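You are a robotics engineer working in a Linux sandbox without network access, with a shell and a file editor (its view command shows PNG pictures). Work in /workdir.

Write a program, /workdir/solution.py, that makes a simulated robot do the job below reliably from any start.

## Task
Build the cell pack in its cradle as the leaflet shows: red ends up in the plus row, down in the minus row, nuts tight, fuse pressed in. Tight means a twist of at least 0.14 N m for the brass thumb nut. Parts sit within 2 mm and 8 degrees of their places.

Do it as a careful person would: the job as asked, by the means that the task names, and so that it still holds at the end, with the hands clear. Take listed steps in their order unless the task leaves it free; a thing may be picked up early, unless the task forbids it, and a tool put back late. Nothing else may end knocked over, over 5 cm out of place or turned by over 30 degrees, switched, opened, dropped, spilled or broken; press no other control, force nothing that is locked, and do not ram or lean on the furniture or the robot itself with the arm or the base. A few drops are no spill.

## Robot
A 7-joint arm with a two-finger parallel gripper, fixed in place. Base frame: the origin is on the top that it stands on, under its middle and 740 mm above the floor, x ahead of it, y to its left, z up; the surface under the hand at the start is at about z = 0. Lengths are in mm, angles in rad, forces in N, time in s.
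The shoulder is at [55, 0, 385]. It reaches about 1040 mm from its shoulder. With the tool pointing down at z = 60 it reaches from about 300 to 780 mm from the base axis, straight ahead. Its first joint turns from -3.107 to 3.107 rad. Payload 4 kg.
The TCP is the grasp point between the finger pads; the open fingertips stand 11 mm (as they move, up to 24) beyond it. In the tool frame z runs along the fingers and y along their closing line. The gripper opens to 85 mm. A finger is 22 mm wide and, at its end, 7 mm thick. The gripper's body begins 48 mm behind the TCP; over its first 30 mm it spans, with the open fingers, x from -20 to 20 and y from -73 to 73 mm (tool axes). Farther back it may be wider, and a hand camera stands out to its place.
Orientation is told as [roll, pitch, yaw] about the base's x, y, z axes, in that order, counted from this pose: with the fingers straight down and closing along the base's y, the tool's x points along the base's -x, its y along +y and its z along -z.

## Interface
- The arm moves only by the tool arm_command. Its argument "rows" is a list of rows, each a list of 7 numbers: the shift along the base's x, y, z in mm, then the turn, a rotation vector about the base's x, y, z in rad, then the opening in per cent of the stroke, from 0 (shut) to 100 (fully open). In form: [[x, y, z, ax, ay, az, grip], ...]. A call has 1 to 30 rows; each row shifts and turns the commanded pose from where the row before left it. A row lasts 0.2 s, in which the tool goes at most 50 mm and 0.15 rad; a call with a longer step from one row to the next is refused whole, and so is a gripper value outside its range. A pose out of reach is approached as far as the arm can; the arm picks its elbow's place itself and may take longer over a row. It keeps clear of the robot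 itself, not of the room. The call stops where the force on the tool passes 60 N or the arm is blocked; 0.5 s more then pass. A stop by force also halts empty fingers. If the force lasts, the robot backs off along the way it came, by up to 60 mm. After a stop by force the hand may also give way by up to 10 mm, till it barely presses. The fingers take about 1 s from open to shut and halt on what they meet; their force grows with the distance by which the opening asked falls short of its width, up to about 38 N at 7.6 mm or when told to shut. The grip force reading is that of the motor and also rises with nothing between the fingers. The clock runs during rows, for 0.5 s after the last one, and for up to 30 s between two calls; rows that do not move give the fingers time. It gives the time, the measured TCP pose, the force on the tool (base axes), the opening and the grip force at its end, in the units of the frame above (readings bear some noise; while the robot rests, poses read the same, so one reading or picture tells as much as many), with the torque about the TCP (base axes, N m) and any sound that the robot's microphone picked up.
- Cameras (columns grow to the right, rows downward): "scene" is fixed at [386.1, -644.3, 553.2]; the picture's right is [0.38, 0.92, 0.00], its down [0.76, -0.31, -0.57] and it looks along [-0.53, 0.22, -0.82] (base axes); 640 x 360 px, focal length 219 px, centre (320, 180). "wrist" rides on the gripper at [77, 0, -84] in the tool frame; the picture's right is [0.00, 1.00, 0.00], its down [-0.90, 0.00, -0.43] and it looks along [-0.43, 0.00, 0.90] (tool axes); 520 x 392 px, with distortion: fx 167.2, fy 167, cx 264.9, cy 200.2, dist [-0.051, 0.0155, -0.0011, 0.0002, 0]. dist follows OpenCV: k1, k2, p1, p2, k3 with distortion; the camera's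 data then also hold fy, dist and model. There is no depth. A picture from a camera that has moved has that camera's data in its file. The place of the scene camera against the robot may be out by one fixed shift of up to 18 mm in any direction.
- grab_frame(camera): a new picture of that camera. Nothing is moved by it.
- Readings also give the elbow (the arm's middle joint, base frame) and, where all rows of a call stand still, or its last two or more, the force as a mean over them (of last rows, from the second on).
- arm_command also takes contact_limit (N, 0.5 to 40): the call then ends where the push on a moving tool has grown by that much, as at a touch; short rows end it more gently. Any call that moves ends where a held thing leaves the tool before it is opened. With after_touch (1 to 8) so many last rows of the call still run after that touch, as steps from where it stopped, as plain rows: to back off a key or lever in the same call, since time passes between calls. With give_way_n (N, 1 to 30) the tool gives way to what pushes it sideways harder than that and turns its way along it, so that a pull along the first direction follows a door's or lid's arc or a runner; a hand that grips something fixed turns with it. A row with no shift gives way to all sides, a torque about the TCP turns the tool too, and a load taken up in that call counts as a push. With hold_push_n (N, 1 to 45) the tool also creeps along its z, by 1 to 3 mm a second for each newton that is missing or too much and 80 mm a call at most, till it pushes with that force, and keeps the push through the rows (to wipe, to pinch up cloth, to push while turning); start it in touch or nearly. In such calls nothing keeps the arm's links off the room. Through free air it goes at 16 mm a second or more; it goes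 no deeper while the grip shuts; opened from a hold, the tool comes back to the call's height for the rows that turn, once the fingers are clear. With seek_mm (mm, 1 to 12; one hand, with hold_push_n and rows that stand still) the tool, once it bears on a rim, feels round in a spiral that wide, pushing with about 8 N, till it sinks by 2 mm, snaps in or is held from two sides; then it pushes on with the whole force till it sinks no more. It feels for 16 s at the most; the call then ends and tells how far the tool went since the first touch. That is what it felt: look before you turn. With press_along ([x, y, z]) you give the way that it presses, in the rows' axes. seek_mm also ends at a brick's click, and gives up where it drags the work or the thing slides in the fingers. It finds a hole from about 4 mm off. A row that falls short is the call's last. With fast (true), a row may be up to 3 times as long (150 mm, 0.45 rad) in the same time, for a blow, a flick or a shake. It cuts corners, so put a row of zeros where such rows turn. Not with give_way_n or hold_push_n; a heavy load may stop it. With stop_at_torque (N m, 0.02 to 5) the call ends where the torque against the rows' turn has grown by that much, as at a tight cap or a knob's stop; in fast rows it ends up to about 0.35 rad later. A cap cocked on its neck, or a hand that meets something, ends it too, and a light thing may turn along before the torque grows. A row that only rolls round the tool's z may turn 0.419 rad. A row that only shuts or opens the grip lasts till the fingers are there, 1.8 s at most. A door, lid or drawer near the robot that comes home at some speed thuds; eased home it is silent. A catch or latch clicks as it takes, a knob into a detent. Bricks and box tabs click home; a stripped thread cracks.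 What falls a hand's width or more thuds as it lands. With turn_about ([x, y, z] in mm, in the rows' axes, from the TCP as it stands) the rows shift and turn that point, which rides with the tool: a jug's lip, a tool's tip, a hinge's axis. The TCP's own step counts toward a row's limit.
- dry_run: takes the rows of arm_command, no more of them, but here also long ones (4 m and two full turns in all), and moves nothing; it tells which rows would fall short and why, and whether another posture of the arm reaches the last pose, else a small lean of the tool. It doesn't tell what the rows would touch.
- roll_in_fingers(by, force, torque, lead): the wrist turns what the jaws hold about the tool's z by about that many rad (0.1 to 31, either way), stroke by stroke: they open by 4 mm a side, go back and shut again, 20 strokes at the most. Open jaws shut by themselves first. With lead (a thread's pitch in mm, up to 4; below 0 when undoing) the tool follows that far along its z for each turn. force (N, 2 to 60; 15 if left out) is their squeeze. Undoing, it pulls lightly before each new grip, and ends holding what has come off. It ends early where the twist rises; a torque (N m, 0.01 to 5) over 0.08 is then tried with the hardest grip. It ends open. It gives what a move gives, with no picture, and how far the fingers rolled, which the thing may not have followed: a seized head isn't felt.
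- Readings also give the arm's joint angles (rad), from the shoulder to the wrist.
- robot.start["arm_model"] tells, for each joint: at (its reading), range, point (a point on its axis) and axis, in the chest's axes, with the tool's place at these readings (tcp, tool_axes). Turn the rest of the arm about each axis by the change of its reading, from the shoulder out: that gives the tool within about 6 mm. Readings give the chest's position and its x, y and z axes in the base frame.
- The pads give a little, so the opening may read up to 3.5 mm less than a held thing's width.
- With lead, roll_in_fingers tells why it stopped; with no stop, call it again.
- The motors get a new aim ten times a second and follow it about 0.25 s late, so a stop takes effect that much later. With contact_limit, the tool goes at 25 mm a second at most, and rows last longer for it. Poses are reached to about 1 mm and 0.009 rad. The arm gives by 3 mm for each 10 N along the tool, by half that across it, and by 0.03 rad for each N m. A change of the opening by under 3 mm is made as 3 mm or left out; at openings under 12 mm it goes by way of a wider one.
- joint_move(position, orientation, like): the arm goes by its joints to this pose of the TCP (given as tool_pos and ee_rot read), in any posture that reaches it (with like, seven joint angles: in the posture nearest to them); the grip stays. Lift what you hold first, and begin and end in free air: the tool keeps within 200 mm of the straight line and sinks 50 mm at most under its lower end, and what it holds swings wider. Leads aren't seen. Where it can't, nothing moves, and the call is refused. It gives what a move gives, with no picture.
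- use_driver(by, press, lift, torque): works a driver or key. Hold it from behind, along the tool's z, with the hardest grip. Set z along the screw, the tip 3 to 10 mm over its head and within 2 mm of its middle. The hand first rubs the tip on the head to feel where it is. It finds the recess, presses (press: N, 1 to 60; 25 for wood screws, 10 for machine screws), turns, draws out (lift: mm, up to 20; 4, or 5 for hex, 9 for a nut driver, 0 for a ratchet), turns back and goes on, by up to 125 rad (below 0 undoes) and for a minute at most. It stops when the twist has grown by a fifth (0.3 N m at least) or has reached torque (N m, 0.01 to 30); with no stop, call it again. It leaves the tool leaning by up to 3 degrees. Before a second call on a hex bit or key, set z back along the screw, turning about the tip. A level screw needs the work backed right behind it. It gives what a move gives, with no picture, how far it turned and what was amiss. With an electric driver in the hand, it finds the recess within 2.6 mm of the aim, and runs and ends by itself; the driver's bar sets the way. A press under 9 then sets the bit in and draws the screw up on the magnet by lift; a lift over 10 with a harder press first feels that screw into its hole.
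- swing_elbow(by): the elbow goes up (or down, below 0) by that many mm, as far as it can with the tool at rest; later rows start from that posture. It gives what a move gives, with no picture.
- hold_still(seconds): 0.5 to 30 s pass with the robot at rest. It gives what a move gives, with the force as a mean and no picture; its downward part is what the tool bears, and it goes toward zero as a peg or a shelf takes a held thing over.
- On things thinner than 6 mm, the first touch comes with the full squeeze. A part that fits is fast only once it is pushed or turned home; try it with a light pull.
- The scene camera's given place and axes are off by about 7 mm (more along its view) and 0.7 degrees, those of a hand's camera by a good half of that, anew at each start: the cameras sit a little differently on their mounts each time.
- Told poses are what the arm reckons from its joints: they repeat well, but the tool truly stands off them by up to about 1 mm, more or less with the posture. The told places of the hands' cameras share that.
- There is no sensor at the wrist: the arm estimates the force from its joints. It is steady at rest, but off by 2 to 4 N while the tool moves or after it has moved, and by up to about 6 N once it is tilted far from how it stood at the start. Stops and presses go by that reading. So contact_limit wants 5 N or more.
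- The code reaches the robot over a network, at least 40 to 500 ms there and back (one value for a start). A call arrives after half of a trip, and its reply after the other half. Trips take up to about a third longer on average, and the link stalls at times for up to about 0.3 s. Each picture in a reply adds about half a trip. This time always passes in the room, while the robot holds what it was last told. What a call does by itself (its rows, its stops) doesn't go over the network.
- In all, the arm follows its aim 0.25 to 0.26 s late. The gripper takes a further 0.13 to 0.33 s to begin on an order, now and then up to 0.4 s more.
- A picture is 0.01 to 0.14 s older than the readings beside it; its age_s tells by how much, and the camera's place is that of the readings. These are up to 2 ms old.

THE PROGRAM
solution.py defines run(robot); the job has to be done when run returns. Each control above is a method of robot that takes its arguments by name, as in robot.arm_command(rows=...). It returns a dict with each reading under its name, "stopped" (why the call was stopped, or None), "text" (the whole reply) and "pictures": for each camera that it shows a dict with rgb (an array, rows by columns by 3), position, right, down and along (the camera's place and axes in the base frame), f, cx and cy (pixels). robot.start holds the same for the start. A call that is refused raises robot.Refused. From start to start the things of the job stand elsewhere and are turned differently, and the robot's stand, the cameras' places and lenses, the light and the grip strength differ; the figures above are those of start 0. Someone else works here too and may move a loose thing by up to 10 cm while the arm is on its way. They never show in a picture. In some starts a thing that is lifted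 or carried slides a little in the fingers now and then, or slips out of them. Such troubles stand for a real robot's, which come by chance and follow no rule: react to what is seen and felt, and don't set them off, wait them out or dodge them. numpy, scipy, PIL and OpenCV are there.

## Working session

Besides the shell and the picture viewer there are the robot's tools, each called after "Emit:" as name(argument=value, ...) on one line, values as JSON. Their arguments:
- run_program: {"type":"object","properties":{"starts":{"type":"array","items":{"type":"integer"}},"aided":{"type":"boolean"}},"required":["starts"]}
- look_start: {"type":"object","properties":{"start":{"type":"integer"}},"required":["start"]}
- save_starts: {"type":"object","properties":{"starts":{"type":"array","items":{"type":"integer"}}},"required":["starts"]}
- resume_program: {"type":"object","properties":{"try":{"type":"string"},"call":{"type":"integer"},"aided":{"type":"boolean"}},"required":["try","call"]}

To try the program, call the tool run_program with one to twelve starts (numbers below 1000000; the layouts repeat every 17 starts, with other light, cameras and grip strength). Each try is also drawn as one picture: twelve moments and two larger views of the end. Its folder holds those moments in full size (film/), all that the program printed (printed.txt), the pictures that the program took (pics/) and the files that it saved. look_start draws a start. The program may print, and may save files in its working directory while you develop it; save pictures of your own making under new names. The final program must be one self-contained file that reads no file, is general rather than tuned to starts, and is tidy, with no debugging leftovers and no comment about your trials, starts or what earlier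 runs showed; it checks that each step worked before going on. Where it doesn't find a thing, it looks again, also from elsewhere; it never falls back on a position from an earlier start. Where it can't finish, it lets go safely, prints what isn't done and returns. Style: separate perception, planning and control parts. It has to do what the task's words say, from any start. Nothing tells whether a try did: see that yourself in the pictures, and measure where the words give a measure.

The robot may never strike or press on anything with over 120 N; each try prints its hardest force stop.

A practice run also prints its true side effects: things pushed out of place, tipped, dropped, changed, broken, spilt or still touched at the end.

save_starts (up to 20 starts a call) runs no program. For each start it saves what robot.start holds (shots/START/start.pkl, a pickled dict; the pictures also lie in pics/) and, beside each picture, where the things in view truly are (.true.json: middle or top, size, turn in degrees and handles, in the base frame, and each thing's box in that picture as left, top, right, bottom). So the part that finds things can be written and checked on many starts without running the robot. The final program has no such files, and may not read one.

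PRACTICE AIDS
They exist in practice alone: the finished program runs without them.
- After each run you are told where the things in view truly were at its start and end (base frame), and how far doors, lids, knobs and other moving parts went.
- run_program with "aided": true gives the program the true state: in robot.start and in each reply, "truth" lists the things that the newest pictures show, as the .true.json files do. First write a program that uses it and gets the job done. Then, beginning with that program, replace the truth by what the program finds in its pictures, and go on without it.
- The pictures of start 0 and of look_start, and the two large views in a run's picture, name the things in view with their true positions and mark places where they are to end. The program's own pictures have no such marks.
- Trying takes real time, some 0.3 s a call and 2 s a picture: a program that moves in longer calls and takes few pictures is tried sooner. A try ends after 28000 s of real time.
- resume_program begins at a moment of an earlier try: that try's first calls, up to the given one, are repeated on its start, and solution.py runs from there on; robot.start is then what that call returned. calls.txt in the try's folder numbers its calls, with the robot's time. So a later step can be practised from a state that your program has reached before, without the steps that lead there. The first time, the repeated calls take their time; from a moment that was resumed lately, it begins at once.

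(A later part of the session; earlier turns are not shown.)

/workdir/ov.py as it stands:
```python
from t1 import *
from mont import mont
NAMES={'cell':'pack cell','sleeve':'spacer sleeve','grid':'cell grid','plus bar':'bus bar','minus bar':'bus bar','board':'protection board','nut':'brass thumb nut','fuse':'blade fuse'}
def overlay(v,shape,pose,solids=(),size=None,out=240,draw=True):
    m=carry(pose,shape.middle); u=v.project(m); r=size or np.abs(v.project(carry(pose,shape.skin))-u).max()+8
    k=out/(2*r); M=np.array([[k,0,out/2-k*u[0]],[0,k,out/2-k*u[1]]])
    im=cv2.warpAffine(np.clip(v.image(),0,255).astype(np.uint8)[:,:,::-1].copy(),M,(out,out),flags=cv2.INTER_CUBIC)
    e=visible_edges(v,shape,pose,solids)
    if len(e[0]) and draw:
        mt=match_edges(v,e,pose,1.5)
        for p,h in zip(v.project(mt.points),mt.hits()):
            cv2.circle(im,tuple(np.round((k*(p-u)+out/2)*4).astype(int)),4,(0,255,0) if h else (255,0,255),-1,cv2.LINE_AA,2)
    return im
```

```bash
cd /workdir && cat src/e_planning.py
```

```text
# =============================================================================
# Planning
# =============================================================================

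SHOULDER, UPPER_ARM, FOREARM, WRIST = np.array([60.0, 0.0, 385.0]), 420.8, 314.4, 309.5
DOWN = turn(Y, PI)      # the tool at roll, pitch and yaw 0
CRUISE = 116.0          # only the leaflet stands higher than this on the bench
RELEASE = 5.0           # how far the fingers open to let go


# ---- the arm's reach and its ways -------------------------------------------

def tool_pose(angles):
    """The tool's pose for the joint angles of an arm whose elbow stands upright."""
    base, shoulder, elbow, roll, bend, twist = angles
    return (shift(SHOULDER) @ turn(Z, base) @ turn(Y, shoulder) @ shift(UPPER_ARM * Z) @ turn(Y, elbow)
            @ shift(FOREARM * Z) @ turn(Z, -roll) @ turn(Y, bend) @ turn(Z, PI - twist) @ shift(WRIST * Z))


def wrist_offset(tool):
    return tool[:3, 3] - WRIST * tool[:3, 2] - SHOULDER


def postures(tool):
    """The two sets of joint angles for a pose: the wrist may bend either way."""
    wrist = wrist_offset(tool)
    span = np.clip(norm(wrist), UPPER_ARM - FOREARM + 1, UPPER_ARM + FOREARM - 1)
    elbow = math.acos((span ** 2 - UPPER_ARM ** 2 - FOREARM ** 2) / (2 * UPPER_ARM * FOREARM))
    shoulder = angle_between(Z, unit(wrist)) - math.asin(FOREARM * math.sin(elbow) / span)
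    hand = (turn(Z, heading(wrist)) @ turn(Y, shoulder + elbow))[:3, :3].T @ tool[:3, :3]
    roll, bend, twist = -heading(hand[:, 2]), angle_between(Z, hand[:, 2]), heading(hand[2])
    return [np.array([heading(wrist), shoulder, elbow, wrap(roll + flip), bend * math.cos(flip), wrap(twist + flip)])
            for flip in (0, PI)]


def easiest_posture(tool):
    return min(postures(tool), key=lambda angles: 1.3 * angles[3] ** 2 + angles[5] ** 2)


def strain(tool):
    """0 for a pose that the arm reaches with ease, more near its limits, infinite beyond them."""
    span = norm(wrist_offset(tool))
    if not 262 < span < 724:
        return math.inf
    base, _, _, roll, bend, twist = np.abs(easiest_posture(tool))
    if base > 2.4 or roll > 2.4 or bend > 1.98 or twist > 2.9:
        return math.inf
    limits = ramp(span, 690, 724) + ramp(span, 300, 262) + ramp(twist, 2.2, 2.9)
    return 2 * limits + ramp(roll, 0.5, 2.4) + 0.1 * twist


@lru_cache(maxsize=None)
def hand_skin(gap):
    return np.vstack([solid.surface(4.0 if solid.half.max() < 30 else 12.0)[0] for solid in hand_solids(gap)])


def raised(tool, skin, level=CRUISE):
    """The tool pose lifted, if need be, till none of the tool's points is below a level."""
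    return shift(max(0.0, level - carry(tool, skin)[:, 2].min()) * Z) @ tool


def line(start, goal):
    """The straight path between two poses, as a function of 0 to 1."""
    offset, rotation = (goal - start)[:3, 3], rotation_between(start, goal)
    return lambda u: moved(start, u * offset, u * rotation)


def arc(start, joints, goal, skin, level):
    """A path above a level that keeps the joints within their ranges; `joints` are those at its start."""
    first = min(postures(start), key=lambda angles: abs(angles[3] - joints[4]) + abs(wrap(angles[5] - joints[6])))
    first[5] = joints[6] + wrap(first[5] - joints[6])
    last = easiest_posture(goal)
    stops = [first, last]
    if first[4] * last[4] < 0:      # the wrist passes its stretched pose, which it can only do unrolled
        stops[1:1] = [stop * (1, 1, 1, 0, 1, 1) for stop in stops]
    knots = np.cumsum([0, *(norm(np.diff(stops, axis=0)) + 1e-6)])
    slips = [pose[:3, 3] - tool_pose(angles)[:3, 3] for pose, angles in ((start, first), (goal, last))]

    def path(u):
        pose = tool_pose([np.interp(u * knots[-1], knots, column) for column in np.transpose(stops)])
        pose[:3, 3] += (1 - u) * slips[0] + u * slips[1]
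        pose[2, 3] = (1 - u) * start[2, 3] + u * goal[2, 3]
        return raised(pose, skin, level)
    return path


def steps(path, mm=42.0, rad=0.13):
    """Poses along a path, one for each row of a call; the first and last steps are short."""
    knots = np.linspace(0, 1, 31)
    lengths = [max(norm((b - a)[:3, 3]) / mm, norm(rotation_between(a, b)) / rad) + 1e-9
               for a, b in itertools.pairwise(map(path, knots))]
    along = np.cumsum([0, *lengths])
    if along[-1] < 1e-3:
        return []
    shares = np.cumsum([0.5, *[1.0] * math.floor(along[-1]), 0.5] if along[-1] > 0.5 else [1.0])
    return [path(u) for u in np.interp(shares / shares[-1] * along[-1], along, knots)]


def route(start, joints, goal, skin, solids):
    """Poses that lead up, across and down to a goal, as low as the tall solids allow."""
    tall, ways = [solid for solid in solids if solid.top > CRUISE], []
    for level in (CRUISE, 200, 300):
        first, last = raised(start, skin, level), raised(goal, skin, level)
        across = steps(arc(first, joints, last, skin, level))
        room = min((clearance(carry(pose, skin[::4]), tall, 15) for pose in across), default=15)
        ways.append((room, steps(line(start, first), 25.0) + across + steps(line(last, goal), 25.0)))
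        if room >= 15:
            break
    return max(ways, key=lambda way: way[0])[1]


def looking_down(point, yaw):
    return shift(point) @ turn(Z, yaw) @ DOWN


def nearest_in_reach(tool):
    """An upright pose, drawn toward the middle of the arm's range till it is reached with ease."""
    wrist = wrist_offset(tool)
    flat, (near, far) = norm(wrist[:2]), (math.sqrt(max(span ** 2 - wrist[2] ** 2, 250 ** 2)) for span in (290, 690))
    return shift(wrist * (1, 1, 0) * (np.clip(flat, near, far) / flat - 1)) @ tool


# ---- grips ------------------------------------------------------------------

SLIGHT_TILTS = tuple(np.radians([0, -8, 8, -16, 16, -25, 25]))
ALL_TILTS = tuple(np.radians(range(-50, 51, 10)))


@dataclass
class Hold:
    """A place where a part can be held, and the ways to try there."""
    frame: np.ndarray       # on top of the part; the fingers close along its y
    width: float
    depths: tuple           # how far the pads reach down, the best first
    offsets: tuple          # of the pads along the frame's x, the best first
    tilts: tuple = SLIGHT_TILTS


@dataclass
class Grip:
    tool: np.ndarray
    width: float
    opening: float
    approach: np.ndarray    # the direction from which the fingers come
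    cost: float
    room_cost: float = None

    @property
    def before(self):
        """The pose from which the fingers go straight in."""
        return shift(25 * self.approach) @ self.tool

    @property
    def hover(self):
        return raised(self.before, hand_skin(round(self.opening)))


def lean_cost(tilt):
    return 2 * abs(tilt) + tilt ** 2


@lru_cache(maxsize=None)
def tool_at_origin(width, depth, tilt):
    """The tool closing along y, with what its pads reach below the origin centred there."""
    tool = turn(Y, tilt) @ DOWN
    pad = carry(tool, [(x, 0, fingertip(width) - z) for x in np.linspace(-11, 11, 12) for z in range(0, 38, 2)])
    top = pad[:, 2].min() + depth
    return shift(-pad[pad[:, 2] <= top, 0].mean(), 0, -top) @ tool


def holds(part):
    """Where a part can be held as it lies."""
    x, y, z, _ = part.pose[:3].T
    upright = is_upright(part.pose, 0.7)
    if part.kind in ROUND_KINDS:
        width, half = 2 * part.shape.solids[0].half[0], part.shape.middle[2]
        if upright:
            top = frame_at(part.middle + half * z * np.sign(z[2]), z * np.sign(z[2]), y)
            depths = {"cell": (20, 14), "sleeve": (16, 12), "nut": (6.5,)}[part.kind]
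            offsets, tilts = (0,) if part.kind == "nut" else (0, -5, 5), (*SLIGHT_TILTS, -0.7, 0.7)
            return [Hold(top @ turn(Z, n * PI / 12), width, depths, offsets, tilts) for n in range(12)]
        top = frame_at(part.middle, Z, unit(np.cross(Z, z))) @ shift(width / 2 * Z)
        return [Hold(top, width, (width - 1.5, width - 3), (0, 11 - half, half - 11), ALL_TILTS)]
    if part.kind == "fuse":
        if upright:
            return [Hold(frame_at(carry(part.pose, FUSE_HEIGHT * Z), z, x), FUSE_WIDTH, (9,), (0,))]
        up = y * np.sign(y[2])
        top, depths = carry(part.pose, (FUSE_HEIGHT - 3) * Z) + up * FUSE_THICKNESS / 2, (FUSE_THICKNESS - 0.4,)
        return [Hold(frame_at(top - below * z, up, across), width, depths, offsets, ALL_TILTS) for across, width, below, offsets
                in ((x, FUSE_WIDTH, 0, (0, -3, 3)), (x, FUSE_WIDTH, 7, (0,)), (z, FUSE_HEIGHT, 6, (0, -6, 6)))]
    if part.kind in ("grid", "board"):
        height, width, depths = (8, 56, (11, 7, 5)) if part.kind == "grid" else (3, 54, (5.2, 2.2))
        return [Hold(frame_at(carry(part.pose, height * Z), z, y), width, depths, (0, -20, 20, -40, 40))] if z[2] > 0.7 else []
    if upright:     # a bar is held by its post
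        return [Hold(frame_at(carry(part.pose, 15 * Z), z, y), 12, (14.2, 11, 7), (0, -5, 5))]
    return [Hold(frame_at(carry(part.pose, 16 * Z), Z, x) @ shift(5.8 * Z), 11.6, (10.5,), (0, -1.5, 1.5))]


def grips(part):
    """All the grips that are worth trying on a part, the plainest first."""
    options = []
    for hold in holds(part):
        for frame in (hold.frame, hold.frame @ turn(Z, PI)):
            ways = itertools.product(enumerate(hold.depths), enumerate(hold.offsets), hold.tilts)
            for (shallowness, depth), (rank, offset), tilt in ways:
                tool = frame @ shift(offset * X) @ tool_at_origin(hold.width, depth, tilt)
                cost = shallowness + 0.8 * ((rank + 1) // 2) + lean_cost(tilt)
                options += [Grip(tool, hold.width, hold.width + margin, frame[:3, 2], cost + extra)
                            for margin, extra in ((14, 0), (7, 0.6))]
    return sorted(options, key=lambda grip: grip.cost)


def crowding(tool, gap, direction, solids):
    """A cost for how near the hand comes to things on its way to a pose; infinite if it would touch."""
    skin = carry(tool, hand_skin(round(gap)))
    swept, cost = np.vstack([skin, skin[::2] + 20 * direction, skin[1::2] + 50 * direction]), 0.0
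    fingers = norm(swept - tool[:3, 3]) < 90
    for room in itertools.chain(clearances(swept[fingers], solids, 8), clearances(swept[~fingers], solids, 12)):
        if room < 0.3:
            return math.inf
        cost += max(2 / (room + 0.5) - 0.2, 0)
    return cost


# ---- transfers --------------------------------------------------------------

@dataclass
class Transfer:
    part: Part
    grip: Grip
    place: Place
    target: np.ndarray      # the part's pose at the end
    cost: float

    @property
    def release(self):
        return self.target @ inv(self.part.pose) @ self.grip.tool


class Planner:
    """Chooses how to hold a part and where to take it."""

    def __init__(self, bench):
        self.bench = bench
        self.failed = []    # tool poses of grips that led to trouble

    def transfer(self, part, places, solids=None, options=None):
        """The best way to bring a part to one of the places, or None."""
        solids, best, bound = solids or self.bench.solids(without=part), None, math.inf
        for grip in options or grips(part):
            if grip.cost >= bound:
                break
            if grip.room_cost is None:
                grip.room_cost = self.room_cost(part, grip, solids)
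            if grip.cost + grip.room_cost >= bound:
                continue
            for option in sorted(self.endings(part, grip, places), key=lambda option: option.cost):
                if option.cost < bound:
                    option.cost += crowding(option.release, grip.width + RELEASE - 1, Z, solids)
                if option.cost < bound:
                    best, bound = option, option.cost
        return best

    def room_cost(self, part, grip, solids):
        """What it costs to reach a grip among the other things."""
        cost = strain(grip.tool) + 2 * sum(np.allclose(grip.tool, tool, atol=[0.2, 0.2, 0.2, 4]) for tool in self.failed)
        if cost < math.inf:
            cost += crowding(grip.tool, grip.opening, grip.approach, solids)
        if cost == math.inf or clearance(carry(grip.tool, hand_skin(round(grip.width) + 2)), part.solids()) < 0.2:
            return math.inf
        return cost + strain(grip.hover) / 2

    def endings(self, part, grip, places):
        """The transfers to the places with one grip; a round part may end turned about its axis."""
        for place in places:
            for target in place.targets(self.bench):
                axis, spins = target[:3, 2], [0.0]
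                if part.kind in ROUND_KINDS:
                    closing = (target @ inv(part.pose) @ grip.tool)[:3, 1]
                    across = self.bench.pose[:3, 1] if is_upright(target) else np.cross(Z, axis)
                    first = math.atan2(np.cross(closing, across) @ axis, closing @ across)
                    spins = first + np.arange(place.spins) * 2 * PI / place.spins
                for spin in spins:
                    option = Transfer(part, grip, place, target @ turn(Z, spin), grip.cost + grip.room_cost)
                    lean = angle_between(option.release[:3, 2], -Z)
                    if lean < place.lean:
                        option.cost += lean_cost(lean) + strain(option.release)
                        yield option

    def free_spots(self, part):
        """Points of the work board with room for a part and the hand, the handiest first."""
        points = plane_grid(self.bench.pose, (-300, 301), (-70, 171), BOARD_TOP, 10.0)
        things = [solid for solid in self.bench.solids(without=part) if solid.top > BOARD_TOP + 1]
        room = np.min([solid.distance(points + height * Z) for solid in things for height in (4, 70)], 0) - part.shape.radius
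        score = 100 + np.minimum(room, 50) - 0.1 * np.abs(norm((points - SHOULDER)[..., :2]) - 430)
        return [points[spot] for spot in best_peaks(score * (room > 3), 4, 7) if room[spot] > 3]

    def stopover(self, part, places):
        """A transfer to a free spot, from where the part can be taken anew and brought to one of the places."""
        tilts = {"cell": (UPRIGHT, ON_SIDE), "sleeve": (UPRIGHT, ON_SIDE), "fuse": (ON_SIDE,)}.get(part.kind, (UPRIGHT,))
        if part.kind.endswith("bar") and not is_upright(part.pose, 0.7):
            tilts = (turn(X, 0.4),)     # as far as the hand can turn it; it falls flat from there
        solids, ways, options = self.bench.solids(without=part), grips(part), []
        for spot in self.free_spots(part):
            for tilt in tilts:
                for yaw in np.arange(1 if tilt is UPRIGHT and part.kind in ROUND_KINDS else 8) * PI / 4:
                    pose = shift(spot) @ turn(Z, yaw) @ laid(part.kind, tilt)
                    place = Place(None, part.kind, inv(self.bench.pose) @ pose, spins=12 if tilt is UPRIGHT else 2)
                    first = self.transfer(part, [place], solids, ways)
                    if first:
                        second = self.transfer(levelled(Part(part.kind, pose), self.bench), places, solids)
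                        options.append((first.cost + (second.cost if second else 100), first))
            if any(cost < 100 for cost, _ in options):
                break
        return min(options, key=lambda option: option[0], default=(0, None))[1]


def parts_for(places, bench):
    """Groups of the loose parts that may go to some places, in the order in which to use them."""
    parts = [part for part in bench.loose if part.kind == places[0].kind]
    if places[0].kind != "cell":
        return [parts]
    ready = [part for part in parts if part.pose[2, 2] * places[0].pose[2, 2] > 0.75]
    lying = [part for part in parts if abs(part.pose[2, 2]) <= 0.75]
    return [ready, lying] if len(ready) >= len(places) else [lying, ready or parts]
```

```bash
cd /workdir && cat src/f_control.old src/g_job.old src/y_dev.py; cat tplan.py res.py
```

```text
# =============================================================================
# Control
# =============================================================================

class Trouble(Exception):
    """A step didn't work out as planned."""


class Arm:
    """The robot's controls, in terms of poses.

    The arm stops up to a millimetre off its commanded pose, now one way and now
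    another. So moves start from `aim`, a running mean of where it stands.
    """
    STROKE = 85.0

    def __init__(self, robot):
        self.robot, self.camera = robot, Camera()
        self.opening = self.STROKE
        self.held = None    # the part in the fingers, with its pose in the tool frame
        self.take(robot.start)

    def take(self, reply, commanded=None):
        self.reply, self.stopped = reply, reply["stopped"]
        self.pose = shift(reply["tool_pos"]) @ turn(Rotation.from_euler("xyz", reply["ee_rot"]).as_rotvec()) @ DOWN
        self.gap, self.joints = reply["finger_gap"], reply["joint angles"]
        if commanded is None or self.stopped or norm((commanded - self.pose)[:3, 3]) > 4:
            self.aim, self.readings = self.pose, 1
        else:
            self.readings = min(self.readings + 1, 4)
            self.aim = line(commanded, self.pose)(1 / self.readings)

    @property
    def height(self):
        return self.pose[2, 3]

    @property
    def skin(self):
        """Points on the hand and on what it holds, in the tool frame."""
        skins = [hand_skin(round(gap)) for gap in (self.gap, max(self.gap, self.opening))]
        return np.vstack(skins + ([carry(self.held.pose, self.held.shape.skin)] if self.held else []))

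    def look(self):
        picture = self.robot.grab_frame(camera="wrist")["pictures"]["wrist"]
        return View(picture, self.camera, self.pose, self.gap)

    def follow(self, poses, still=0, **options):
        """Go through poses and then stand still for some rows. False if the arm was stopped."""
        poses = poses + [poses[-1] if poses else self.aim] * still
        grip = 100 * self.opening / self.STROKE
        yields = "hold_push_n" in options or "give_way_n" in options
        for first in range(0, len(poses), 30):
            part = poses[first:first + 30]
            rows = [np.r_[(b - a)[:3, 3], rotation_between(a, b), grip].round(5).tolist()
                    for a, b in itertools.pairwise([self.aim, *part])]
            self.take(self.robot.arm_command(rows=rows, **options), None if yields else part[-1])
            if self.stopped:
                return False
        return True

    def go(self, goal, mm=30.0, **options):
        return self.follow(steps(line(self.aim, goal), mm), **options)

    def lower(self, height, mm, force):
        """Go straight down to a height of the TCP. False if the tool met something first."""
        return self.go(shift((height - self.aim[2, 3]) * Z) @ self.aim, mm, contact_limit=force)

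    def press(self, force, rows, **options):
        self.follow([], still=rows, hold_push_n=force, press_along=[0, 0, -1], **options)

    def rise(self):
        self.go(raised(self.aim, self.skin), 20.0)

    def travel(self, goal):
        """Go up, across and down to a pose."""
        skin = self.skin
        start, end = raised(self.aim, skin), raised(goal, skin)
        poses = steps(line(self.aim, start), 25.0) + steps(arc(start, self.joints, end, skin)) + steps(line(end, goal), 25.0)
        if not self.follow(poses, still=1):
            raise Trouble(f"the arm was stopped on its way ({self.stopped})")
        if norm((goal - self.pose)[:3, 3]) > 5:
            raise Trouble("a pose is out of reach")

    def set_opening(self, opening):
        self.opening = opening
        self.follow([], still=2)
# =============================================================================
# The job
# =============================================================================

@dataclass(eq=False)
class Place:
    name: str
    kind: str
    pose: np.ndarray    # in the bench frame
    entry: float        # how far above its seat the part meets what it goes into

    def targets(self, bench):
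        """The poses that are all the same for the part."""
        middle = SHAPES[self.kind].middle
        alike = {"sleeve": [UPSIDE_DOWN], "cell": [], "nut": [], "board": []}.get(self.kind, [turn(Z, PI)])
        return [bench.pose @ self.pose @ shift(middle) @ T @ shift(-middle) for T in [np.eye(4), *alike]]


STEPS = [
    [Place(f"plus cell {n + 1}", "cell", shift(x, -ROW_Y, POCKET_FLOOR), 12) for n, x in enumerate(POCKETS_X)],
    [Place(f"minus cell {n + 1}", "cell", shift(x, ROW_Y, POCKET_FLOOR + 65) @ UPSIDE_DOWN, 12) for n, x in enumerate(POCKETS_X)],
    [Place(f"sleeve {n + 1}", "sleeve", shift(x, 0, CRADLE_TOP), 68) for n, x in enumerate(RODS_X)],
    [Place("grid", "grid", shift(0, 0, 72), 24)],
    [Place("plus bar", "plus bar", shift(0, -ROW_Y, 81), 4), Place("minus bar", "minus bar", shift(0, ROW_Y, 81), 4)],
    [Place("board", "board", shift(0, 0, 84), 12)],
    [Place(f"nut {n + 1}", "nut", shift(x, 0, 87), 9) for n, x in enumerate(RODS_X)],
    [Place("fuse", "fuse", shift(0, 0, 95 - BLADE), BLADE)],
]
PLACES = [place for step in STEPS for place in step]


class Job:
    def __init__(self, robot):
        self.arm = Arm(robot)
        self.bench = None

    # ---- looking round ----

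    def view_from(self, x, y, z, side):
        """A picture from over a point of the bench, looking toward its +y (side 1) or -y (side -1)."""
        self.arm.travel(nearest_in_reach(self.bench.pose @ looking_down((x, y, z), side * PI / 2)))
        return self.arm.look()

    def views_round(self, point):
        """Pictures of a point from three sides, as near as is safe."""
        azimuth, views = heading(point - SHOULDER), []
        for twist in sorted((-1.7, 0.0, 1.7), reverse=self.arm.joints[6] > 0):
            tool = looking_down(point * (1, 1, 0), azimuth + PI + twist)
            self.arm.travel(nearest_in_reach(raised(tool, self.arm.skin)))
            views.append(self.arm.look())
        return views

    def find_cradle(self):
        arm = self.arm
        azimuth = heading(wrist_offset(arm.pose))
        for angle in (0.6 * azimuth, 0.7, -1.1, 0.0, 1.5, -1.9):
            arm.travel(turn(Z, angle) @ looking_down((440, 0, 330), PI))
            view = arm.look()
            balance_colours(arm.camera, [view])
            found = locate_cradle(view)
            if found:
                self.bench = Bench(found[0])
                found = locate_cradle(self.view_from(0, 0, 200, -1))
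            if found:
                self.bench = Bench(found[0])
                return
        raise Trouble("the cradle is nowhere to be seen")

    def first_survey(self):
        camera, bench = self.arm.camera, self.bench
        near = [self.view_from(x, 0, 135, -1) for x in (55, -55)]
        views = [self.view_from(x, 30, 190, -1) for x in (-230, -70, 90, 250)]
        views += [self.view_from(x, 20, 190, 1) for x in (250, 90, -70, -230)]
        near += [self.view_from(x, 0, 135, 1) for x in (-55, 55)]
        views += near
        balance_colours(camera, views, bench)
        bench.pose = centre_mount(camera, near[0], near[2])
        if calibrate(camera, views, bench) < 0.7:
            raise Trouble("the cradle's marks don't fit")
        self.list_parts(views)

    def survey(self):
        self.arm.rise()
        self.arm.opening = Arm.STROKE
        views = [self.view_from(x, 30, 190, -1) for x in (-230, -70, 90, 250)]
        views += [self.view_from(x, 20, 190, 1) for x in (250, 90, -70, -230)]
        self.list_parts(views)

    def list_parts(self, views):
        wanted = Counter(place.kind for place in PLACES if place.name not in self.bench.built)
        self.bench.loose = find_parts(views, self.bench, wanted)[0]

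    def inspect(self, part):
        """Measure a part closely, unless it is a round one that stands upright."""
        if part.kind in ROUND_KINDS and is_upright(part.pose, 0.02):
            return
        self.arm.opening = Arm.STROKE
        views = self.views_round(part.middle)
        seen = measure(views, part, self.bench)
        note("inspect", part=part, seen=seen, views=views)
        if seen.score < 0.4:
            raise Trouble(f"the {part.kind} isn't where it was")
        part.pose = levelled(seen, self.bench).pose

    # ---- moving a part ----

    def plan(self, part, places):
        bench = self.bench
        yaw = heading(bench.pose[:3, 1])
        spins = yaw + (np.arange(2) * PI if part.kind != "nut" else np.arange(8) * PI / 4)
        for place in places:
            transfer = plan_transfer(part, place.targets(bench), bench, self.arm.joints, spins)
            if transfer:
                return place, transfer
        return None, None

    def pick(self, transfer):
        arm, bench, part, grip = self.arm, self.bench, transfer.part, transfer.grip
        arm.opening = grip.opening
        arm.travel(hover(shift(grip.approach * 25) @ grip.tool, grip.opening))
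        view = arm.look()
        seen = measure([view], part, bench, (3, 3, 0.1, 0.002, 0.002, 0.05))
        note("hover", part=part, seen=seen, view=view)
        if seen.score < 0.35:
            raise Trouble(f"the {part.kind} isn't where it was")
        if part.kind in ROUND_KINDS and is_upright(part.pose):
            seen.pose = shift(seen.middle - part.middle) @ part.pose
        tool = seen.pose @ inv(part.pose) @ grip.tool
        part.pose = seen.pose
        above = shift(grip.approach * 25) @ tool
        if not arm.follow(steps(line(arm.aim, above), 10.0) + steps(line(above, tool), 4.0), contact_limit=9):
            if norm((tool - arm.pose)[:3, 3]) > 2:
                raise Trouble("the fingers met something")
        arm.set_opening(0)
        note("shut", arm=arm, grip=grip, goal=tool)
        if not grip.width - 4 < arm.gap < grip.width + 2:
            raise Trouble(f"the fingers didn't get the {part.kind}")
        bench.loose.remove(part)
        hold = inv(arm.pose) @ part.pose
        arm.held = Part(part.kind, shift(-carry(hold, part.shape.middle)[1] * Y) @ hold)

    def line_up(self, target, entry):
        """Bring the held part just over a target. Returns the tool's pose with the part at the target."""
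        arm = self.arm
        arm.travel(raised(tool_for(arm.held, target), arm.skin, ROD_TOP + 8))
        view, before = arm.look(), arm.held
        arm.held = measure_held(view, before, self.bench)
        note("hand", view=view, before=before, held=arm.held, bench=self.bench)
        tool = tool_for(arm.held, target)
        arm.go(shift((entry + 8) * Z) @ tool, 15.0)
        arm.go(shift((entry + 3) * Z) @ tool, 15.0)
        return tool

    def insert(self, place, target):
        arm = self.arm
        tool = self.line_up(target, place.entry)
        seat = tool[2, 3]
        arm.lower(seat + max(place.entry - 12, -3), 1.5, 12)
        note("touch", arm=arm, goal=tool)
        for options in ({"give_way_n": 3}, {"seek_mm": 2.5}, {"give_way_n": 3}):
            if not arm.stopped and arm.height > seat + 1.5:
                arm.lower(seat - 3, 3.0, 12)
                note("down", arm=arm, goal=tool)
            if arm.height > seat + 1.5:
                arm.press(12, 5, **options)
                arm.stopped = None
                note(f"press {options}", arm=arm, goal=tool)

    def screw(self, place, target):
        arm = self.arm
        tool = self.line_up(target, place.entry)
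        arm.lower(tool[2, 3], 1.0, 6)
        note("touch", arm=arm, goal=tool)
        for _ in range(8):
            arm.take(arm.robot.roll_in_fingers(by=8, force=15, torque=0.2, lead=0.8))
            note("roll", arm=arm, goal=tool)
            if arm.stopped:
                break

    def release(self):
        arm = self.arm
        arm.set_opening(arm.gap + RELEASE + 1)
        arm.held = None
        arm.rise()

    def confirm(self, place, target):
        built = Part(place.kind, target)
        view = self.arm.look()
        note("after", view=view, part=built, seen=measure([view], built, self.bench, (1, 1, 0.5, 0.01, 0.01, 0.02)))
        self.bench.built[place.name] = built

    def do_step(self, places):
        bench = self.bench
        for _ in range(len(places) + 3):
            places = [place for place in places if place.name not in bench.built]
            if not places:
                return
            note("checkpoint", job=self, name=places[0].name)
            parts = [part for part in bench.loose if part.kind == places[0].kind
                     and (part.pose[:3, 2] @ places[0].pose[:3, 2] > -0.5 or part.kind != "cell")]
            if not parts:
                raise Trouble("nothing found")
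            part = min(parts, key=lambda part: round(abs(part.pose[2, 2]), 1))
            try:
                self.inspect(part)
                place, transfer = self.plan(part, [place for place in places if place.kind == part.kind])
                if not transfer:
                    raise RuntimeError("no plan")
                note("plan", place=place, transfer=transfer)
                self.pick(transfer)
                (self.screw if part.kind == "nut" else self.insert)(place, transfer.target)
                self.release()
                self.confirm(place, transfer.target)
            except Trouble as trouble:
                note("trouble", trouble=trouble, arm=self.arm)
                self.release()
                self.survey()


def run(robot):
    job = Job(robot)
    try:
        job.find_cradle()
        job.first_survey()
        for places in STEPS:
            job.do_step(places)
    except Trouble as trouble:
        print("Not done:", trouble)
# ---- dev only ----
import pickle, base64
_N = [0]; _CALLS = [0]; _STATE = None; _STOP = None
def _f(v, d=1): return '[' + ' '.join(f'{x:.{d}f}' for x in np.ravel(v)) + ']'
def _log(*a):
    with open('log.txt', 'a') as f: print(*a, file=f)
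def _overlay(tag, v, items, solids=(), out=360):
    sh, pose = items[0]
    u = v.project(carry(pose, sh.middle)); r = max(np.abs(v.project(carry(pose, sh.skin)) - u).max() + 10, 30)
    k = out / (2 * r); M = np.array([[k, 0, out / 2 - k * u[0]], [0, k, out / 2 - k * u[1]]])
    im = cv2.warpAffine(np.clip(v.image(), 0, 255).astype(np.uint8)[:, :, ::-1].copy(), M, (out, out), flags=cv2.INTER_CUBIC)
    for sh, pose in items:
        e = visible_edges(v, sh, pose, solids)
        if len(e[0]):
            mt = match_edges(v, e, pose, 1.5)
            for p, h in zip(v.project(mt.points), mt.hits()):
                cv2.circle(im, tuple(np.round((k * (p - u) + out / 2) * 4).astype(int)), 4, (0, 255, 0) if h else (255, 0, 255), -1, cv2.LINE_AA, 2)
    cv2.imwrite(f'ov{v.number:04d}_{tag}.png', im)
def _delta(A, B, about, axes=np.eye(3)):
    return _f((carry(B, about) - carry(A, about)) @ axes, 1) + _f(rotation_between(A, B) @ axes * 1000, 0)
_SKIP = ('stopped', 'text', 'clock', 'tool_pos', 'ee_rot', 'contact_force', 'wrist_torque', 'finger_gap', 'grip_force', 'joint angles', 'elbow', 'chest position', 'chest axes', 'truth', 'pictures', "joints allow a turn about the tool's z of")
def _say(a):
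    r = a.reply
    return ' '.join(map(str, [(a.stopped or '')[:90].replace('the force on the tool changed by as much as was asked; the commanded pose', 'CONTACT|').split('|')[0], 'F' + _f(r['contact_force']), 'Tz', r['wrist_torque'][2], 'gap', a.gap, 't', r['clock'], '#%d' % _CALLS[0],
            {k: v for k, v in r.items() if k not in _SKIP and not k.startswith('stopped')} or '']))
def note(tag, **k):
    g = k.get
    if tag == 'checkpoint':
        j = g('job'); a = j.arm
        st = dict(pose=j.bench.pose, loose=[(p.kind, p.pose, p.score) for p in j.bench.loose], built={n: (p.kind, p.pose) for n, p in j.bench.built.items()}, mount=a.camera.mount_error, gains=a.camera.gains, opening=a.opening, call=_CALLS[0], name=g('name'))
        with open('states.pkl', 'ab') as f: pickle.dump(st, f)
        if _STOP and g('name').startswith(_STOP): raise SystemExit
    elif tag == 'plan':
        t = g('transfer')
        _log('\nPLAN', g('place').name if g('place') else 'staging ' + t.part.kind, _f(t.part.middle), 'cost %.2f' % t.cost, 'tilt %.2f %.2f' % (angle_between(t.grip.tool[:3, 2], -Z), angle_between(t.release[:3, 2], -Z)),
             'twist %.2f %.2f' % (easiest_posture(t.grip.tool)[5], easiest_posture(t.release)[5]), '#%d' % _CALLS[0])
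    elif tag in ('hover', 'after', 'inspect'):
        p, s = g('part'), g('seen')
        _log(tag, 'score %.2f' % s.score, _delta(p.pose, s.pose, p.shape.middle))
        for v in g('views') or [g('view')]: _overlay(tag, v, [(s.shape, s.pose)])
    elif tag == 'hand':
        v = g('view'); h = g('held')
        _log(tag, 'share %.2f' % h.score, _delta(g('before').pose, h.pose, h.shape.middle), '#%d' % _CALLS[0])
        _overlay(tag, v, [(h.shape, v.tool @ h.pose)])
    elif tag == 'trouble':
        _log('TROUBLE', g('trouble'), _f(g('arm').pose[:3, 3]), _say(g('arm')))
    elif g('goal') is not None:
        _log(tag, _delta(g('goal'), g('arm').pose, 0 * Z), _say(g('arm')))
    else:
        _log(tag, k)
class _Counting:
    def __init__(self, robot): self._r = robot
    def __getattr__(self, n):
        x = getattr(self._r, n)
        if n in ('start', 'Refused'): return x
        def call(**k):
            r = x(**k); _CALLS[0] += 1
            if n != 'grab_frame':
                with open('replies.txt', 'a') as f: print(_CALLS[0], n, {a: (b if a != 'rows' else len(b)) for a, b in k.items()}, {a: b for a, b in r.items() if a not in ('text', 'truth', 'pictures', 'chest axes', 'chest position')}, file=f)
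                for key in r:
                    if 'sound' in key or 'heard' in key: _log('  SOUND', r[key], '#%d' % _CALLS[0])
            return r
        return call
_look = Arm.look
def _lk(self):
    v = _look(self); v.number = _CALLS[0]
    with open('views.pkl', 'ab') as f: pickle.dump((v.number, v.told, v.tool, v.gap), f)
    return v
Arm.look = _lk
_lp = Job.list_parts
def _lparts(self, views):
    _lp(self, views)
    _log('LIST t', self.arm.reply['clock'], ' '.join('%s%s%d' % (p.kind[:2], _f(p.middle, 0), p.score * 100) for p in self.bench.loose))
Job.list_parts = _lparts
_run = run
def run(robot):
    robot = _Counting(robot)
    if _STATE:
        st = pickle.loads(base64.b64decode(_STATE)); _CALLS[0] = st['call']
        def restore(self):
            self.bench = Bench(st['pose'], [Part(*p) for p in st['loose']], {n: Part(*p) for n, p in st['built'].items()})
            self.arm.camera.mount_error, self.arm.camera.gains, self.arm.opening = st['mount'], st['gains'], st['opening']
        Job.find_cradle = restore; Job.first_survey = lambda self: None
        if 'tool_pos' not in robot.start:
            robot._r.start.update(robot._r.hold_still(seconds=0.5)); _CALLS[0] += 1
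    try: _run(robot)
    except SystemExit: pass
from ov import *
import pickle
def note(*a,**k): pass
def simulate(b,verbose=False):
    P=Planner(b); out=[]
    for places in STEPS:
        places=list(places); n=0
        while places:
            tr=None; n+=1
            for parts in parts_for(places,b):
                c=[t for t in (P.transfer(p,places) for p in parts) if t]
                tr=min(c,key=lambda t:t.cost) if c else next((t for t in (P.stopover(p,places) for p in parts) if t),None)
                if tr: break
            if not tr or n>8:
                out.append(places[0].kind+':NONE'); pl=places.pop(0); b.built[pl.name]=Part(pl.kind,pl.targets(b)[0]); b.loose.remove([p for p in b.loose if p.kind==pl.kind][0]); continue
            b.loose.remove(tr.part); a=np.degrees([angle_between(tr.grip.tool[:3,2],-Z),angle_between(tr.release[:3,2],-Z)])
            out.append(('' if tr.place.name else 'STAGE-')+tr.part.kind[0]+'%.1f'%tr.cost+('(%d/%d)'%tuple(a.round()) if a.max()>3 else ''))
            if tr.place.name: b.built[tr.place.name]=Part(tr.part.kind,tr.target); places.remove(tr.place)
            else: b.loose.append(levelled(Part(tr.part.kind,tr.target),b))
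    return out
if __name__=='__main__':
  for s in map(int,sys.argv[1:]):
    cam,vs,b=quick(s); b.loose=[levelled(Part(*p),b) for p in pickle.load(open(f'v/parts{s}.pkl','rb'))]
    t=time.time(); out=simulate(b)
    print(s,' '.join(out),'%.0fs'%(time.time()-t),flush=True)
# usage: res.py RUN NAME [STOP] [extra.py]: builds solution.py that resumes at the checkpoint
import sys,pickle,base64,glob
f=open(glob.glob(f'runs/{sys.argv[1]}*')[0]+'/states.pkl','rb'); S=[]
try:
    while 1: S.append(pickle.load(f))
except EOFError: pass
c=[s for s in S if s['name']==sys.argv[2] or str(s['call'])==sys.argv[2]]
if not c: print([(s['name'],s['call']) for s in S]); sys.exit()
s=c[0]; src=''.join(open(g).read() for g in sorted(glob.glob('src/[a-y]_*.py')))
src+=f"\n_STATE={base64.b64encode(pickle.dumps(s))!r}\n"
if len(sys.argv)>3 and sys.argv[3]!='-': src+=f"_STOP={sys.argv[3]!r}\n"
if len(sys.argv)>4: src+=open(sys.argv[4]).read()
open('solution.py','w').write(src); print('call',s['call'])
```

```bash
cd /workdir && cat x1.py; ls runs; cut -c1-200 runs/012_start5/log.txt | head -150
```

```text
def _ins(self, place, target):
    arm = self.arm
    tool = self.line_up(target, place.entry)
    seat = tool[2, 3]
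    for dx, dy in [(0,0),(0,-.8),(0,.8),(0,-1.6),(0,1.6),(0,-2.4),(0,2.4),(-.8,0),(.8,0),(-1.6,0),(1.6,0),(-2.4,0),(2.4,0),(0,0)]:
        arm.go(shift(dx, dy, 16) @ tool, 5.0)
        arm.go(shift(dx, dy, 10) @ tool, 5.0)
        arm.lower(seat, 1.0, 7)
        note(f"\n{dx} {dy} touch", arm=arm, goal=tool)
        arm.press(7, 6)
        note("press7", arm=arm, goal=tool)
        arm.press(14, 6)
        note("press14", arm=arm, goal=tool)
        arm.look()
        arm.go(shift(8*Z) @ arm.aim, 3.0)
    arm.look()
Job.insert = _ins
002_start1
003_start2
004_start2
005_start2
006_start2
007_start2
007_start3
007_start8
008_start0
008_start1
008_start10
008_start11
008_start12
008_start14
008_start15
008_start4
008_start5
008_start6
008_start7
008_start9
009_start13
009_start16
010_start5
011_start5
012_start0
012_start5
013_start5
014_start5
015_start5
016_start5
LIST t 42.2 gr[400 391 21]93 ce[524 209 43]92 ce[236 209 43]92 nu[401 316 15]91 bo[555 385 22]91 sl[489 278 32]90 ce[566 251 43]90 ce[194 251 43]89 ce[664 286 43]88 sl[347 137 22]87 ce[82 313 43]87 ce

PLAN plus cell 1 [663.8 285.8 42.5] cost 0.59 tilt 0.00 0.00 twist -1.91 -0.70 #28
hover score 0.83 [-0.2 -0.1 -0.0][0 -1 -0]
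shut [-0.1 0.1 -0.0][-4 2 4]  F[-1.0 0.6 -0.8] Tz -0.02 gap 18.4 t 60.4 #32 {'mean force': [-0.98, 0.6, -0.93]}
hand share 0.65 [-0.5 -0.2 -0.1][2 1 0] #34
touch [0.3 0.0 9.3][2 0 0] stopped in row 9: the force on the tool changed by as much as was asked; the commanded pos F[-0.7 1.4 -0.5] Tz -0.17 gap 18.4 t 71.0 #37 
press {'give_way_n': 3} [0.8 0.0 -0.3][0 5 7]  F[-1.4 -0.2 12.1] Tz 0.03 gap 18.4 t 72.7 #38 {'mean force': [-0.78, 0.02, 7.4]}
after score 0.84 [0.6 -0.2 0.1][4 1 -0]

PLAN plus cell 2 [81.8 313.3 42.5] cost 0.43 tilt 0.00 0.00 twist -0.99 -0.66 #41
hover score 0.74 [0.3 -0.1 0.0][0 0 0]
shut [-0.2 0.7 -2.3][2 1 -2]  F[-0.8 1.9 0.3] Tz 0.02 gap 18.4 t 85.4 #45 {'mean force': [-0.87, 2.09, 0.26]}
hand share 0.61 [-0.2 -0.1 -0.1][-2 1 -0] #47
touch [0.2 0.4 -0.1][1 1 -1]  F[1.1 -0.3 1.7] Tz 0.0 gap 18.4 t 95.6 #50 
after score 0.84 [0.6 0.3 0.1][2 -2 0]

PLAN plus cell 3 [498.6 122.2 32.5] cost 0.42 tilt 0.00 0.00 twist -0.80 -0.63 #53
hover score 0.72 [-0.0 -0.1 -0.0][0 0 -0]
shut [0.3 -0.3 -0.1][-2 6 -2]  F[-1.0 1.3 -0.8] Tz 0.03 gap 18.0 t 108.1 #57 {'mean force': [-0.78, 1.06, -0.54]}
hand share 0.60 [0.4 0.0 -0.0][-2 1 0] #59
touch [0.2 0.2 -0.1][0 -3 -1]  F[-0.5 -0.3 -0.5] Tz -0.12 gap 18.0 t 117.8 #62 
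after score 0.83 [0.5 0.6 0.0][3 -0 0]

PLAN plus cell 4 [268.5 121.3 32.5] cost 2.15 tilt 0.14 0.14 twist 0.00 -0.44 #65
hover score 0.82 [0.2 -0.3 -0.0][-0 1 -0]
shut [0.1 0.1 -0.2][-1 6 4]  F[-0.6 0.9 -0.1] Tz 0.14 gap 18.4 t 130.2 #69 {'mean force': [-0.53, 1.02, -0.2]}
hand share 0.55 [-0.3 -0.3 -0.0][-0 -0 1] #71
touch [0.4 -0.3 0.2][-3 -2 3]  F[0.6 0.3 -0.2] Tz -0.06 gap 18.4 t 139.9 #74 
after score 0.87 [0.9 -0.7 0.1][4 1 -0]

PLAN minus cell 1 [523.6 209.2 42.5] cost 0.62 tilt 0.00 0.00 twist -0.79 -0.76 #77
hover score 0.96 [-0.2 -0.2 0.0][0 -0 -0]
shut [-0.3 0.2 -0.9][-2 1 -2]  F[-0.9 1.1 -0.4] Tz -0.1 gap 18.4 t 151.7 #81 {'mean force': [-0.92, 1.11, -0.55]}
hand share 0.63 [0.3 -0.0 0.0][-0 1 0] #83
touch [0.6 -0.0 0.1][2 -1 -3]  F[0.5 0.2 0.5] Tz 0.02 gap 18.4 t 161.3 #86 
after score 0.96 [0.5 0.2 0.1][2 -1 0]

PLAN minus cell 2 [235.8 209.2 42.5] cost 1.32 tilt 0.14 0.14 twist -0.28 -0.52 #89
hover score 0.93 [-0.0 -0.3 0.0][0 0 -0]
shut [0.4 0.1 0.1][-2 1 3]  F[-0.1 0.8 -0.7] Tz -0.02 gap 18.4 t 173.5 #93 {'mean force': [-0.09, 0.68, -0.86]}
hand share 0.67 [-0.1 0.4 0.0][-1 -0 2] #95
touch [0.3 -0.2 0.1][1 0 2]  F[0.6 1.1 1.7] Tz 0.07 gap 18.4 t 182.9 #98 
after score 0.79 [0.0 0.1 0.1][3 -3 -0]

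PLAN minus cell 3 [565.8 251.1 42.5] cost 0.64 tilt 0.00 0.00 twist -0.71 -0.69 #101
hover score 0.96 [-0.1 -0.3 0.0][0 -0 -0]
shut [-0.0 0.4 0.1][-4 -1 -2]  F[0.2 0.1 0.4] Tz 0.04 gap 18.0 t 194.7 #105 {'mean force': [0.11, -0.03, 0.28]}
hand share 0.55 [0.0 0.0 0.0][-1 0 -0] #107
touch [0.3 0.2 -0.3][3 1 1]  F[-1.0 0.9 -0.3] Tz 0.15 gap 18.0 t 204.3 #110 
after score 0.94 [0.1 0.1 0.0][1 -0 0]

PLAN minus cell 4 [193.8 251.3 42.5] cost 1.29 tilt 0.14 0.14 twist -0.32 -0.49 #113
hover score 0.91 [0.0 -0.3 0.0][-0 -0 0]
shut [-0.1 -0.2 -0.4][-0 1 -3]  F[-0.8 0.4 1.5] Tz -0.01 gap 18.4 t 216.7 #117 {'mean force': [-0.64, 0.29, 1.29]}
hand share 0.51 [-0.3 -0.4 0.0][-0 -0 1] #119
touch [-0.4 0.5 0.0][-2 -1 0]  F[0.6 -0.1 0.3] Tz 0.0 gap 18.4 t 226.8 #122 
after score 0.91 [0.3 0.4 0.0][5 2 0]

PLAN sleeve 1 [489.2 277.9 32.0] cost 0.55 tilt 0.00 0.00 twist -0.84 -0.77 #125
hover score 0.78 [-0.2 -0.1 -0.0][0 -0 0]
shut [-0.3 -0.1 0.2][2 -1 4]  F[0.4 0.1 1.2] Tz 0.0 gap 12.0 t 239.3 #129 {'mean force': [0.42, 0.14, 1.17]}
hand share 0.84 [-0.2 0.1 -0.0][-1 0 0] #131
touch [0.6 -0.2 56.2][4 -0 4]  F[0.8 -0.5 1.0] Tz 0.11 gap 12.0 t 247.9 #134 
down [0.5 -0.2 -0.3][2 -2 5]  F[-2.4 -1.6 9.9] Tz 0.08 gap 12.0 t 252.8 #135 
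after score 0.34 [0.8 0.2 -0.1][-7 1 -0]

PLAN sleeve 2 [346.8 137.3 22.0] cost 0.64 tilt 0.00 0.00 twist -1.05 -0.60 #138
hover score 0.75 [0.0 -0.2 -0.0][0 -0 0]
shut [-0.3 0.3 -2.1][-1 3 -5]  F[-0.6 -1.1 0.2] Tz -0.01 gap 12.8 t 267.3 #142 {'mean force': [-0.53, -1.19, 0.13]}
hand share 0.91 [0.5 0.1 0.0][0 1 0] #144
touch [0.4 0.4 57.8][-3 -2 -3]  F[-0.5 -0.3 4.2] Tz 0.18 gap 12.8 t 275.9 #147 
down [0.4 0.4 57.8][-2 -0 -1] stopped in row 4: the force on the tool changed by as much as was asked; the commanded pos F[0.4 1.1 0.2] Tz 0.14 gap 12.8 t 277.4 #148 
press {'give_way_n': 3} [0.7 0.6 57.7][-1 -7 -3]  F[-1.4 0.8 11.5] Tz 0.14 gap 12.8 t 279.2 #149 {'mean force': [-1.91, 0.74, 11.16]}
down [0.1 -0.2 0.1][-2 -0 -3] stopped in row 22: the force on the tool changed by as much as was asked; the commanded po F[-0.2 0.5 2.3] Tz 0.04 gap 12.8 t 284.2 #150 
after score 0.89 [0.1 -0.1 0.1][2 -0 -0]
inspect score 0.95 [-0.2 0.1 0.3][4 -2 -1]

PLAN grid [399.7 391.1 21.1] cost 1.11 tilt 0.09 0.00 twist 1.16 -0.67 #159
hover score 0.93 [0.2 0.2 -0.0][0 0 1]
shut [0.1 -0.8 0.6][-4 3 2]  F[-1.3 0.2 1.8] Tz 0.07 gap 56.0 t 309.6 #163 {'mean force': [-1.17, 0.3, 1.25]}
hand share 0.80 [-0.5 -0.2 -0.0][1 -3 0] #165
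touch [-0.1 -0.2 11.2][4 -1 -3]  F[1.0 1.1 0.3] Tz -0.02 gap 56.0 t 320.7 #168 
down [0.5 -0.1 0.1][4 -1 -3]  F[-1.3 -0.6 7.1] Tz -0.09 gap 56.0 t 322.6 #169 
after score 0.76 [0.8 0.3 -0.1][0 -0 -2]
inspect score 0.82 [0.3 -0.5 0.2][-5 7 0]

PLAN plus bar [160.4 450.2 17.5] cost 1.91 tilt 0.00 0.00 twist -1.27 -0.65 #178
hover score 0.59 [-0.5 -0.3 0.0][-0 0 2]
shut [0.0 0.6 -0.0][3 -4 -3]  F[0.3 -0.4 0.8] Tz 0.07 gap 12.0 t 353.3 #182 {'mean force': [0.24, -0.18, 0.74]}
hand share 0.67 [0.1 -0.3 -0.1][0 -1 0] #184
touch [0.3 0.5 0.2][2 3 3]  F[0.5 1.3 4.6] Tz 0.0 gap 12.0 t 362.1 #187 
after score 0.80 [-0.1 0.2 -0.0][0 -0 1]
inspect score 0.77 [-0.0 -0.1 0.1][-6 -18 -1]

PLAN minus bar [166.0 339.1 25.1] cost 1.81 tilt 0.00 0.00 twist -0.09 -0.70 #196
hover score 0.79 [0.4 0.2 -0.0][-0 -0 1]
shut [-0.4 -0.1 0.0][1 2 1]  F[-0.7 0.6 0.6] Tz 0.09 gap 11.6 t 390.7 #200 {'mean force': [-0.65, 0.69, 0.53]}
hand share 0.67 [-0.4 0.1 0.0][0 1 2] #202
touch [0.5 0.3 0.3][2 -3 0]  F[-1.3 0.4 7.4] Tz -0.03 gap 11.6 t 399.8 #205 
after score 0.56 [0.3 0.4 -0.3][-1 2 -3]
inspect score 0.87 [0.0 0.2 0.7][-3 0 -1]

PLAN board [555.3 385.0 23.1] cost 0.95 tilt 0.00 0.00 twist -0.75 -0.67 #214
hover score 0.65 [-0.1 -0.1 -0.0][-0 -0 -0]
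shut [-0.5 -0.2 -1.0][0 2 3]  F[-0.7 0.4 -1.4] Tz 0.09 gap 54.0 t 429.4 #218 {'mean force': [-0.68, 0.39, -1.47]}
hand share 0.72 [0.2 -0.2 0.3][1 0 -0] #220
touch [0.7 -0.2 0.6][1 -3 -1]  F[0.4 -0.3 1.8] Tz 0.08 gap 54.0 t 438.3 #223 
after score 0.53 [0.2 -0.3 -0.4][-1 4 0]

PLAN nut 1 [401.2 315.9 15.0] cost 0.92 tilt 0.00 0.00 twist 0.78 0.80 #226
hover score 0.91 [0.2 0.2 0.0][-0 0 -0]
shut [-0.2 0.3 -0.2][-5 -2 0]  F[0.9 0.8 0.0] Tz 0.04 gap 19.2 t 456.2 #230 {'mean force': [0.89, 0.99, 0.19]}
hand share 0.96 [-3.6 0.5 5.2][-1 -72 -0] #232
touch [-0.0 0.1 2.8][5 -3 2] stopped in row 13: the force on the tool changed by as much as was asked; the commanded po F[-0.6 1.1 1.5] Tz 0.01 gap 19.2 t 465.1 #235 
roll [-1.7 0.8 6.1][1 107 -1568] the grip shut on nothing F[0.9 1.6 -1.6] Tz -0.04 gap 0.0 t 489.2 #236 {'mean force': [0.6, 1.95, 0.05], 'fingers rolled': 4.712, 'strokes': 2}
after score 0.11 [0.5 -0.8 -0.1][0 0 0]

PLAN nut 2 [521.1 326.9 15.0] cost 0.69 tilt 0.00 0.00 twist -0.61 -0.60 #239
hover score 0.85 [-0.6 -0.1 0.0][0 0 -0]
shut [0.4 0.3 -0.9][-2 2 0]  F[1.1 0.5 0.1] Tz -0.08 gap 19.6 t 504.1 #243 {'mean force': [0.83, 0.44, 0.07]}
hand share 0.85 [0.3 -0.0 -0.0][0 -0 -0] #245
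touch [0.1 -0.5 4.9][-3 0 -4] stopped in row 13: the force on the tool changed by as much as was asked; the commanded po F[-0.3 -0.7 0.2] Tz 0.1 gap 19.6 t 512.7 #248 
roll [0.6 -0.4 3.9][2 6 -1717]  F[-1.1 0.6 -1.0] Tz -0.08 gap 29.6 t 546.8 #249 {'mean force': [-1.12, 0.59, -1.02], 'fingers rolled': 7.994, 'strokes': 4}
roll [1.0 -1.0 2.9][6 10 -296]  F[-0.7 2.0 -0.6] Tz -0.18 gap 29.6 t 590.2 #250 {'mean force': [-0.64, 2.03, -0.62], 'fingers rolled': 7.994, 'strokes': 4}
roll [1.0 -0.8 2.1][-8 18 -2012]  F[1.6 -0.8 -1.4] Tz 0.02 gap 30.4 t 624.6 #251 {'mean force': [1.58, -0.7, -1.49], 'fingers rolled': 7.994, 'strokes': 4}
roll [0.8 -0.9 0.2][11 29 -600]  F[1.2 1.5 -2.1] Tz -0.05 gap 29.6 t 668.2 #252 {'mean force': [1.2, 1.27, -1.95], 'fingers rolled': 7.994, 'strokes': 4}
roll [0.8 -0.9 -0.1][16 27 -272] the twist at the wrist rose to the torque asked for F[1.2 1.2 -1.8] Tz -0.07 gap 28.4 t 707.0 #253 {'mean force': [1.27, 1.2, -1.79], 'fingers rolled': 5.76, 'strokes'
after score 0.80 [0.4 -0.2 0.1][1 3 0]
```

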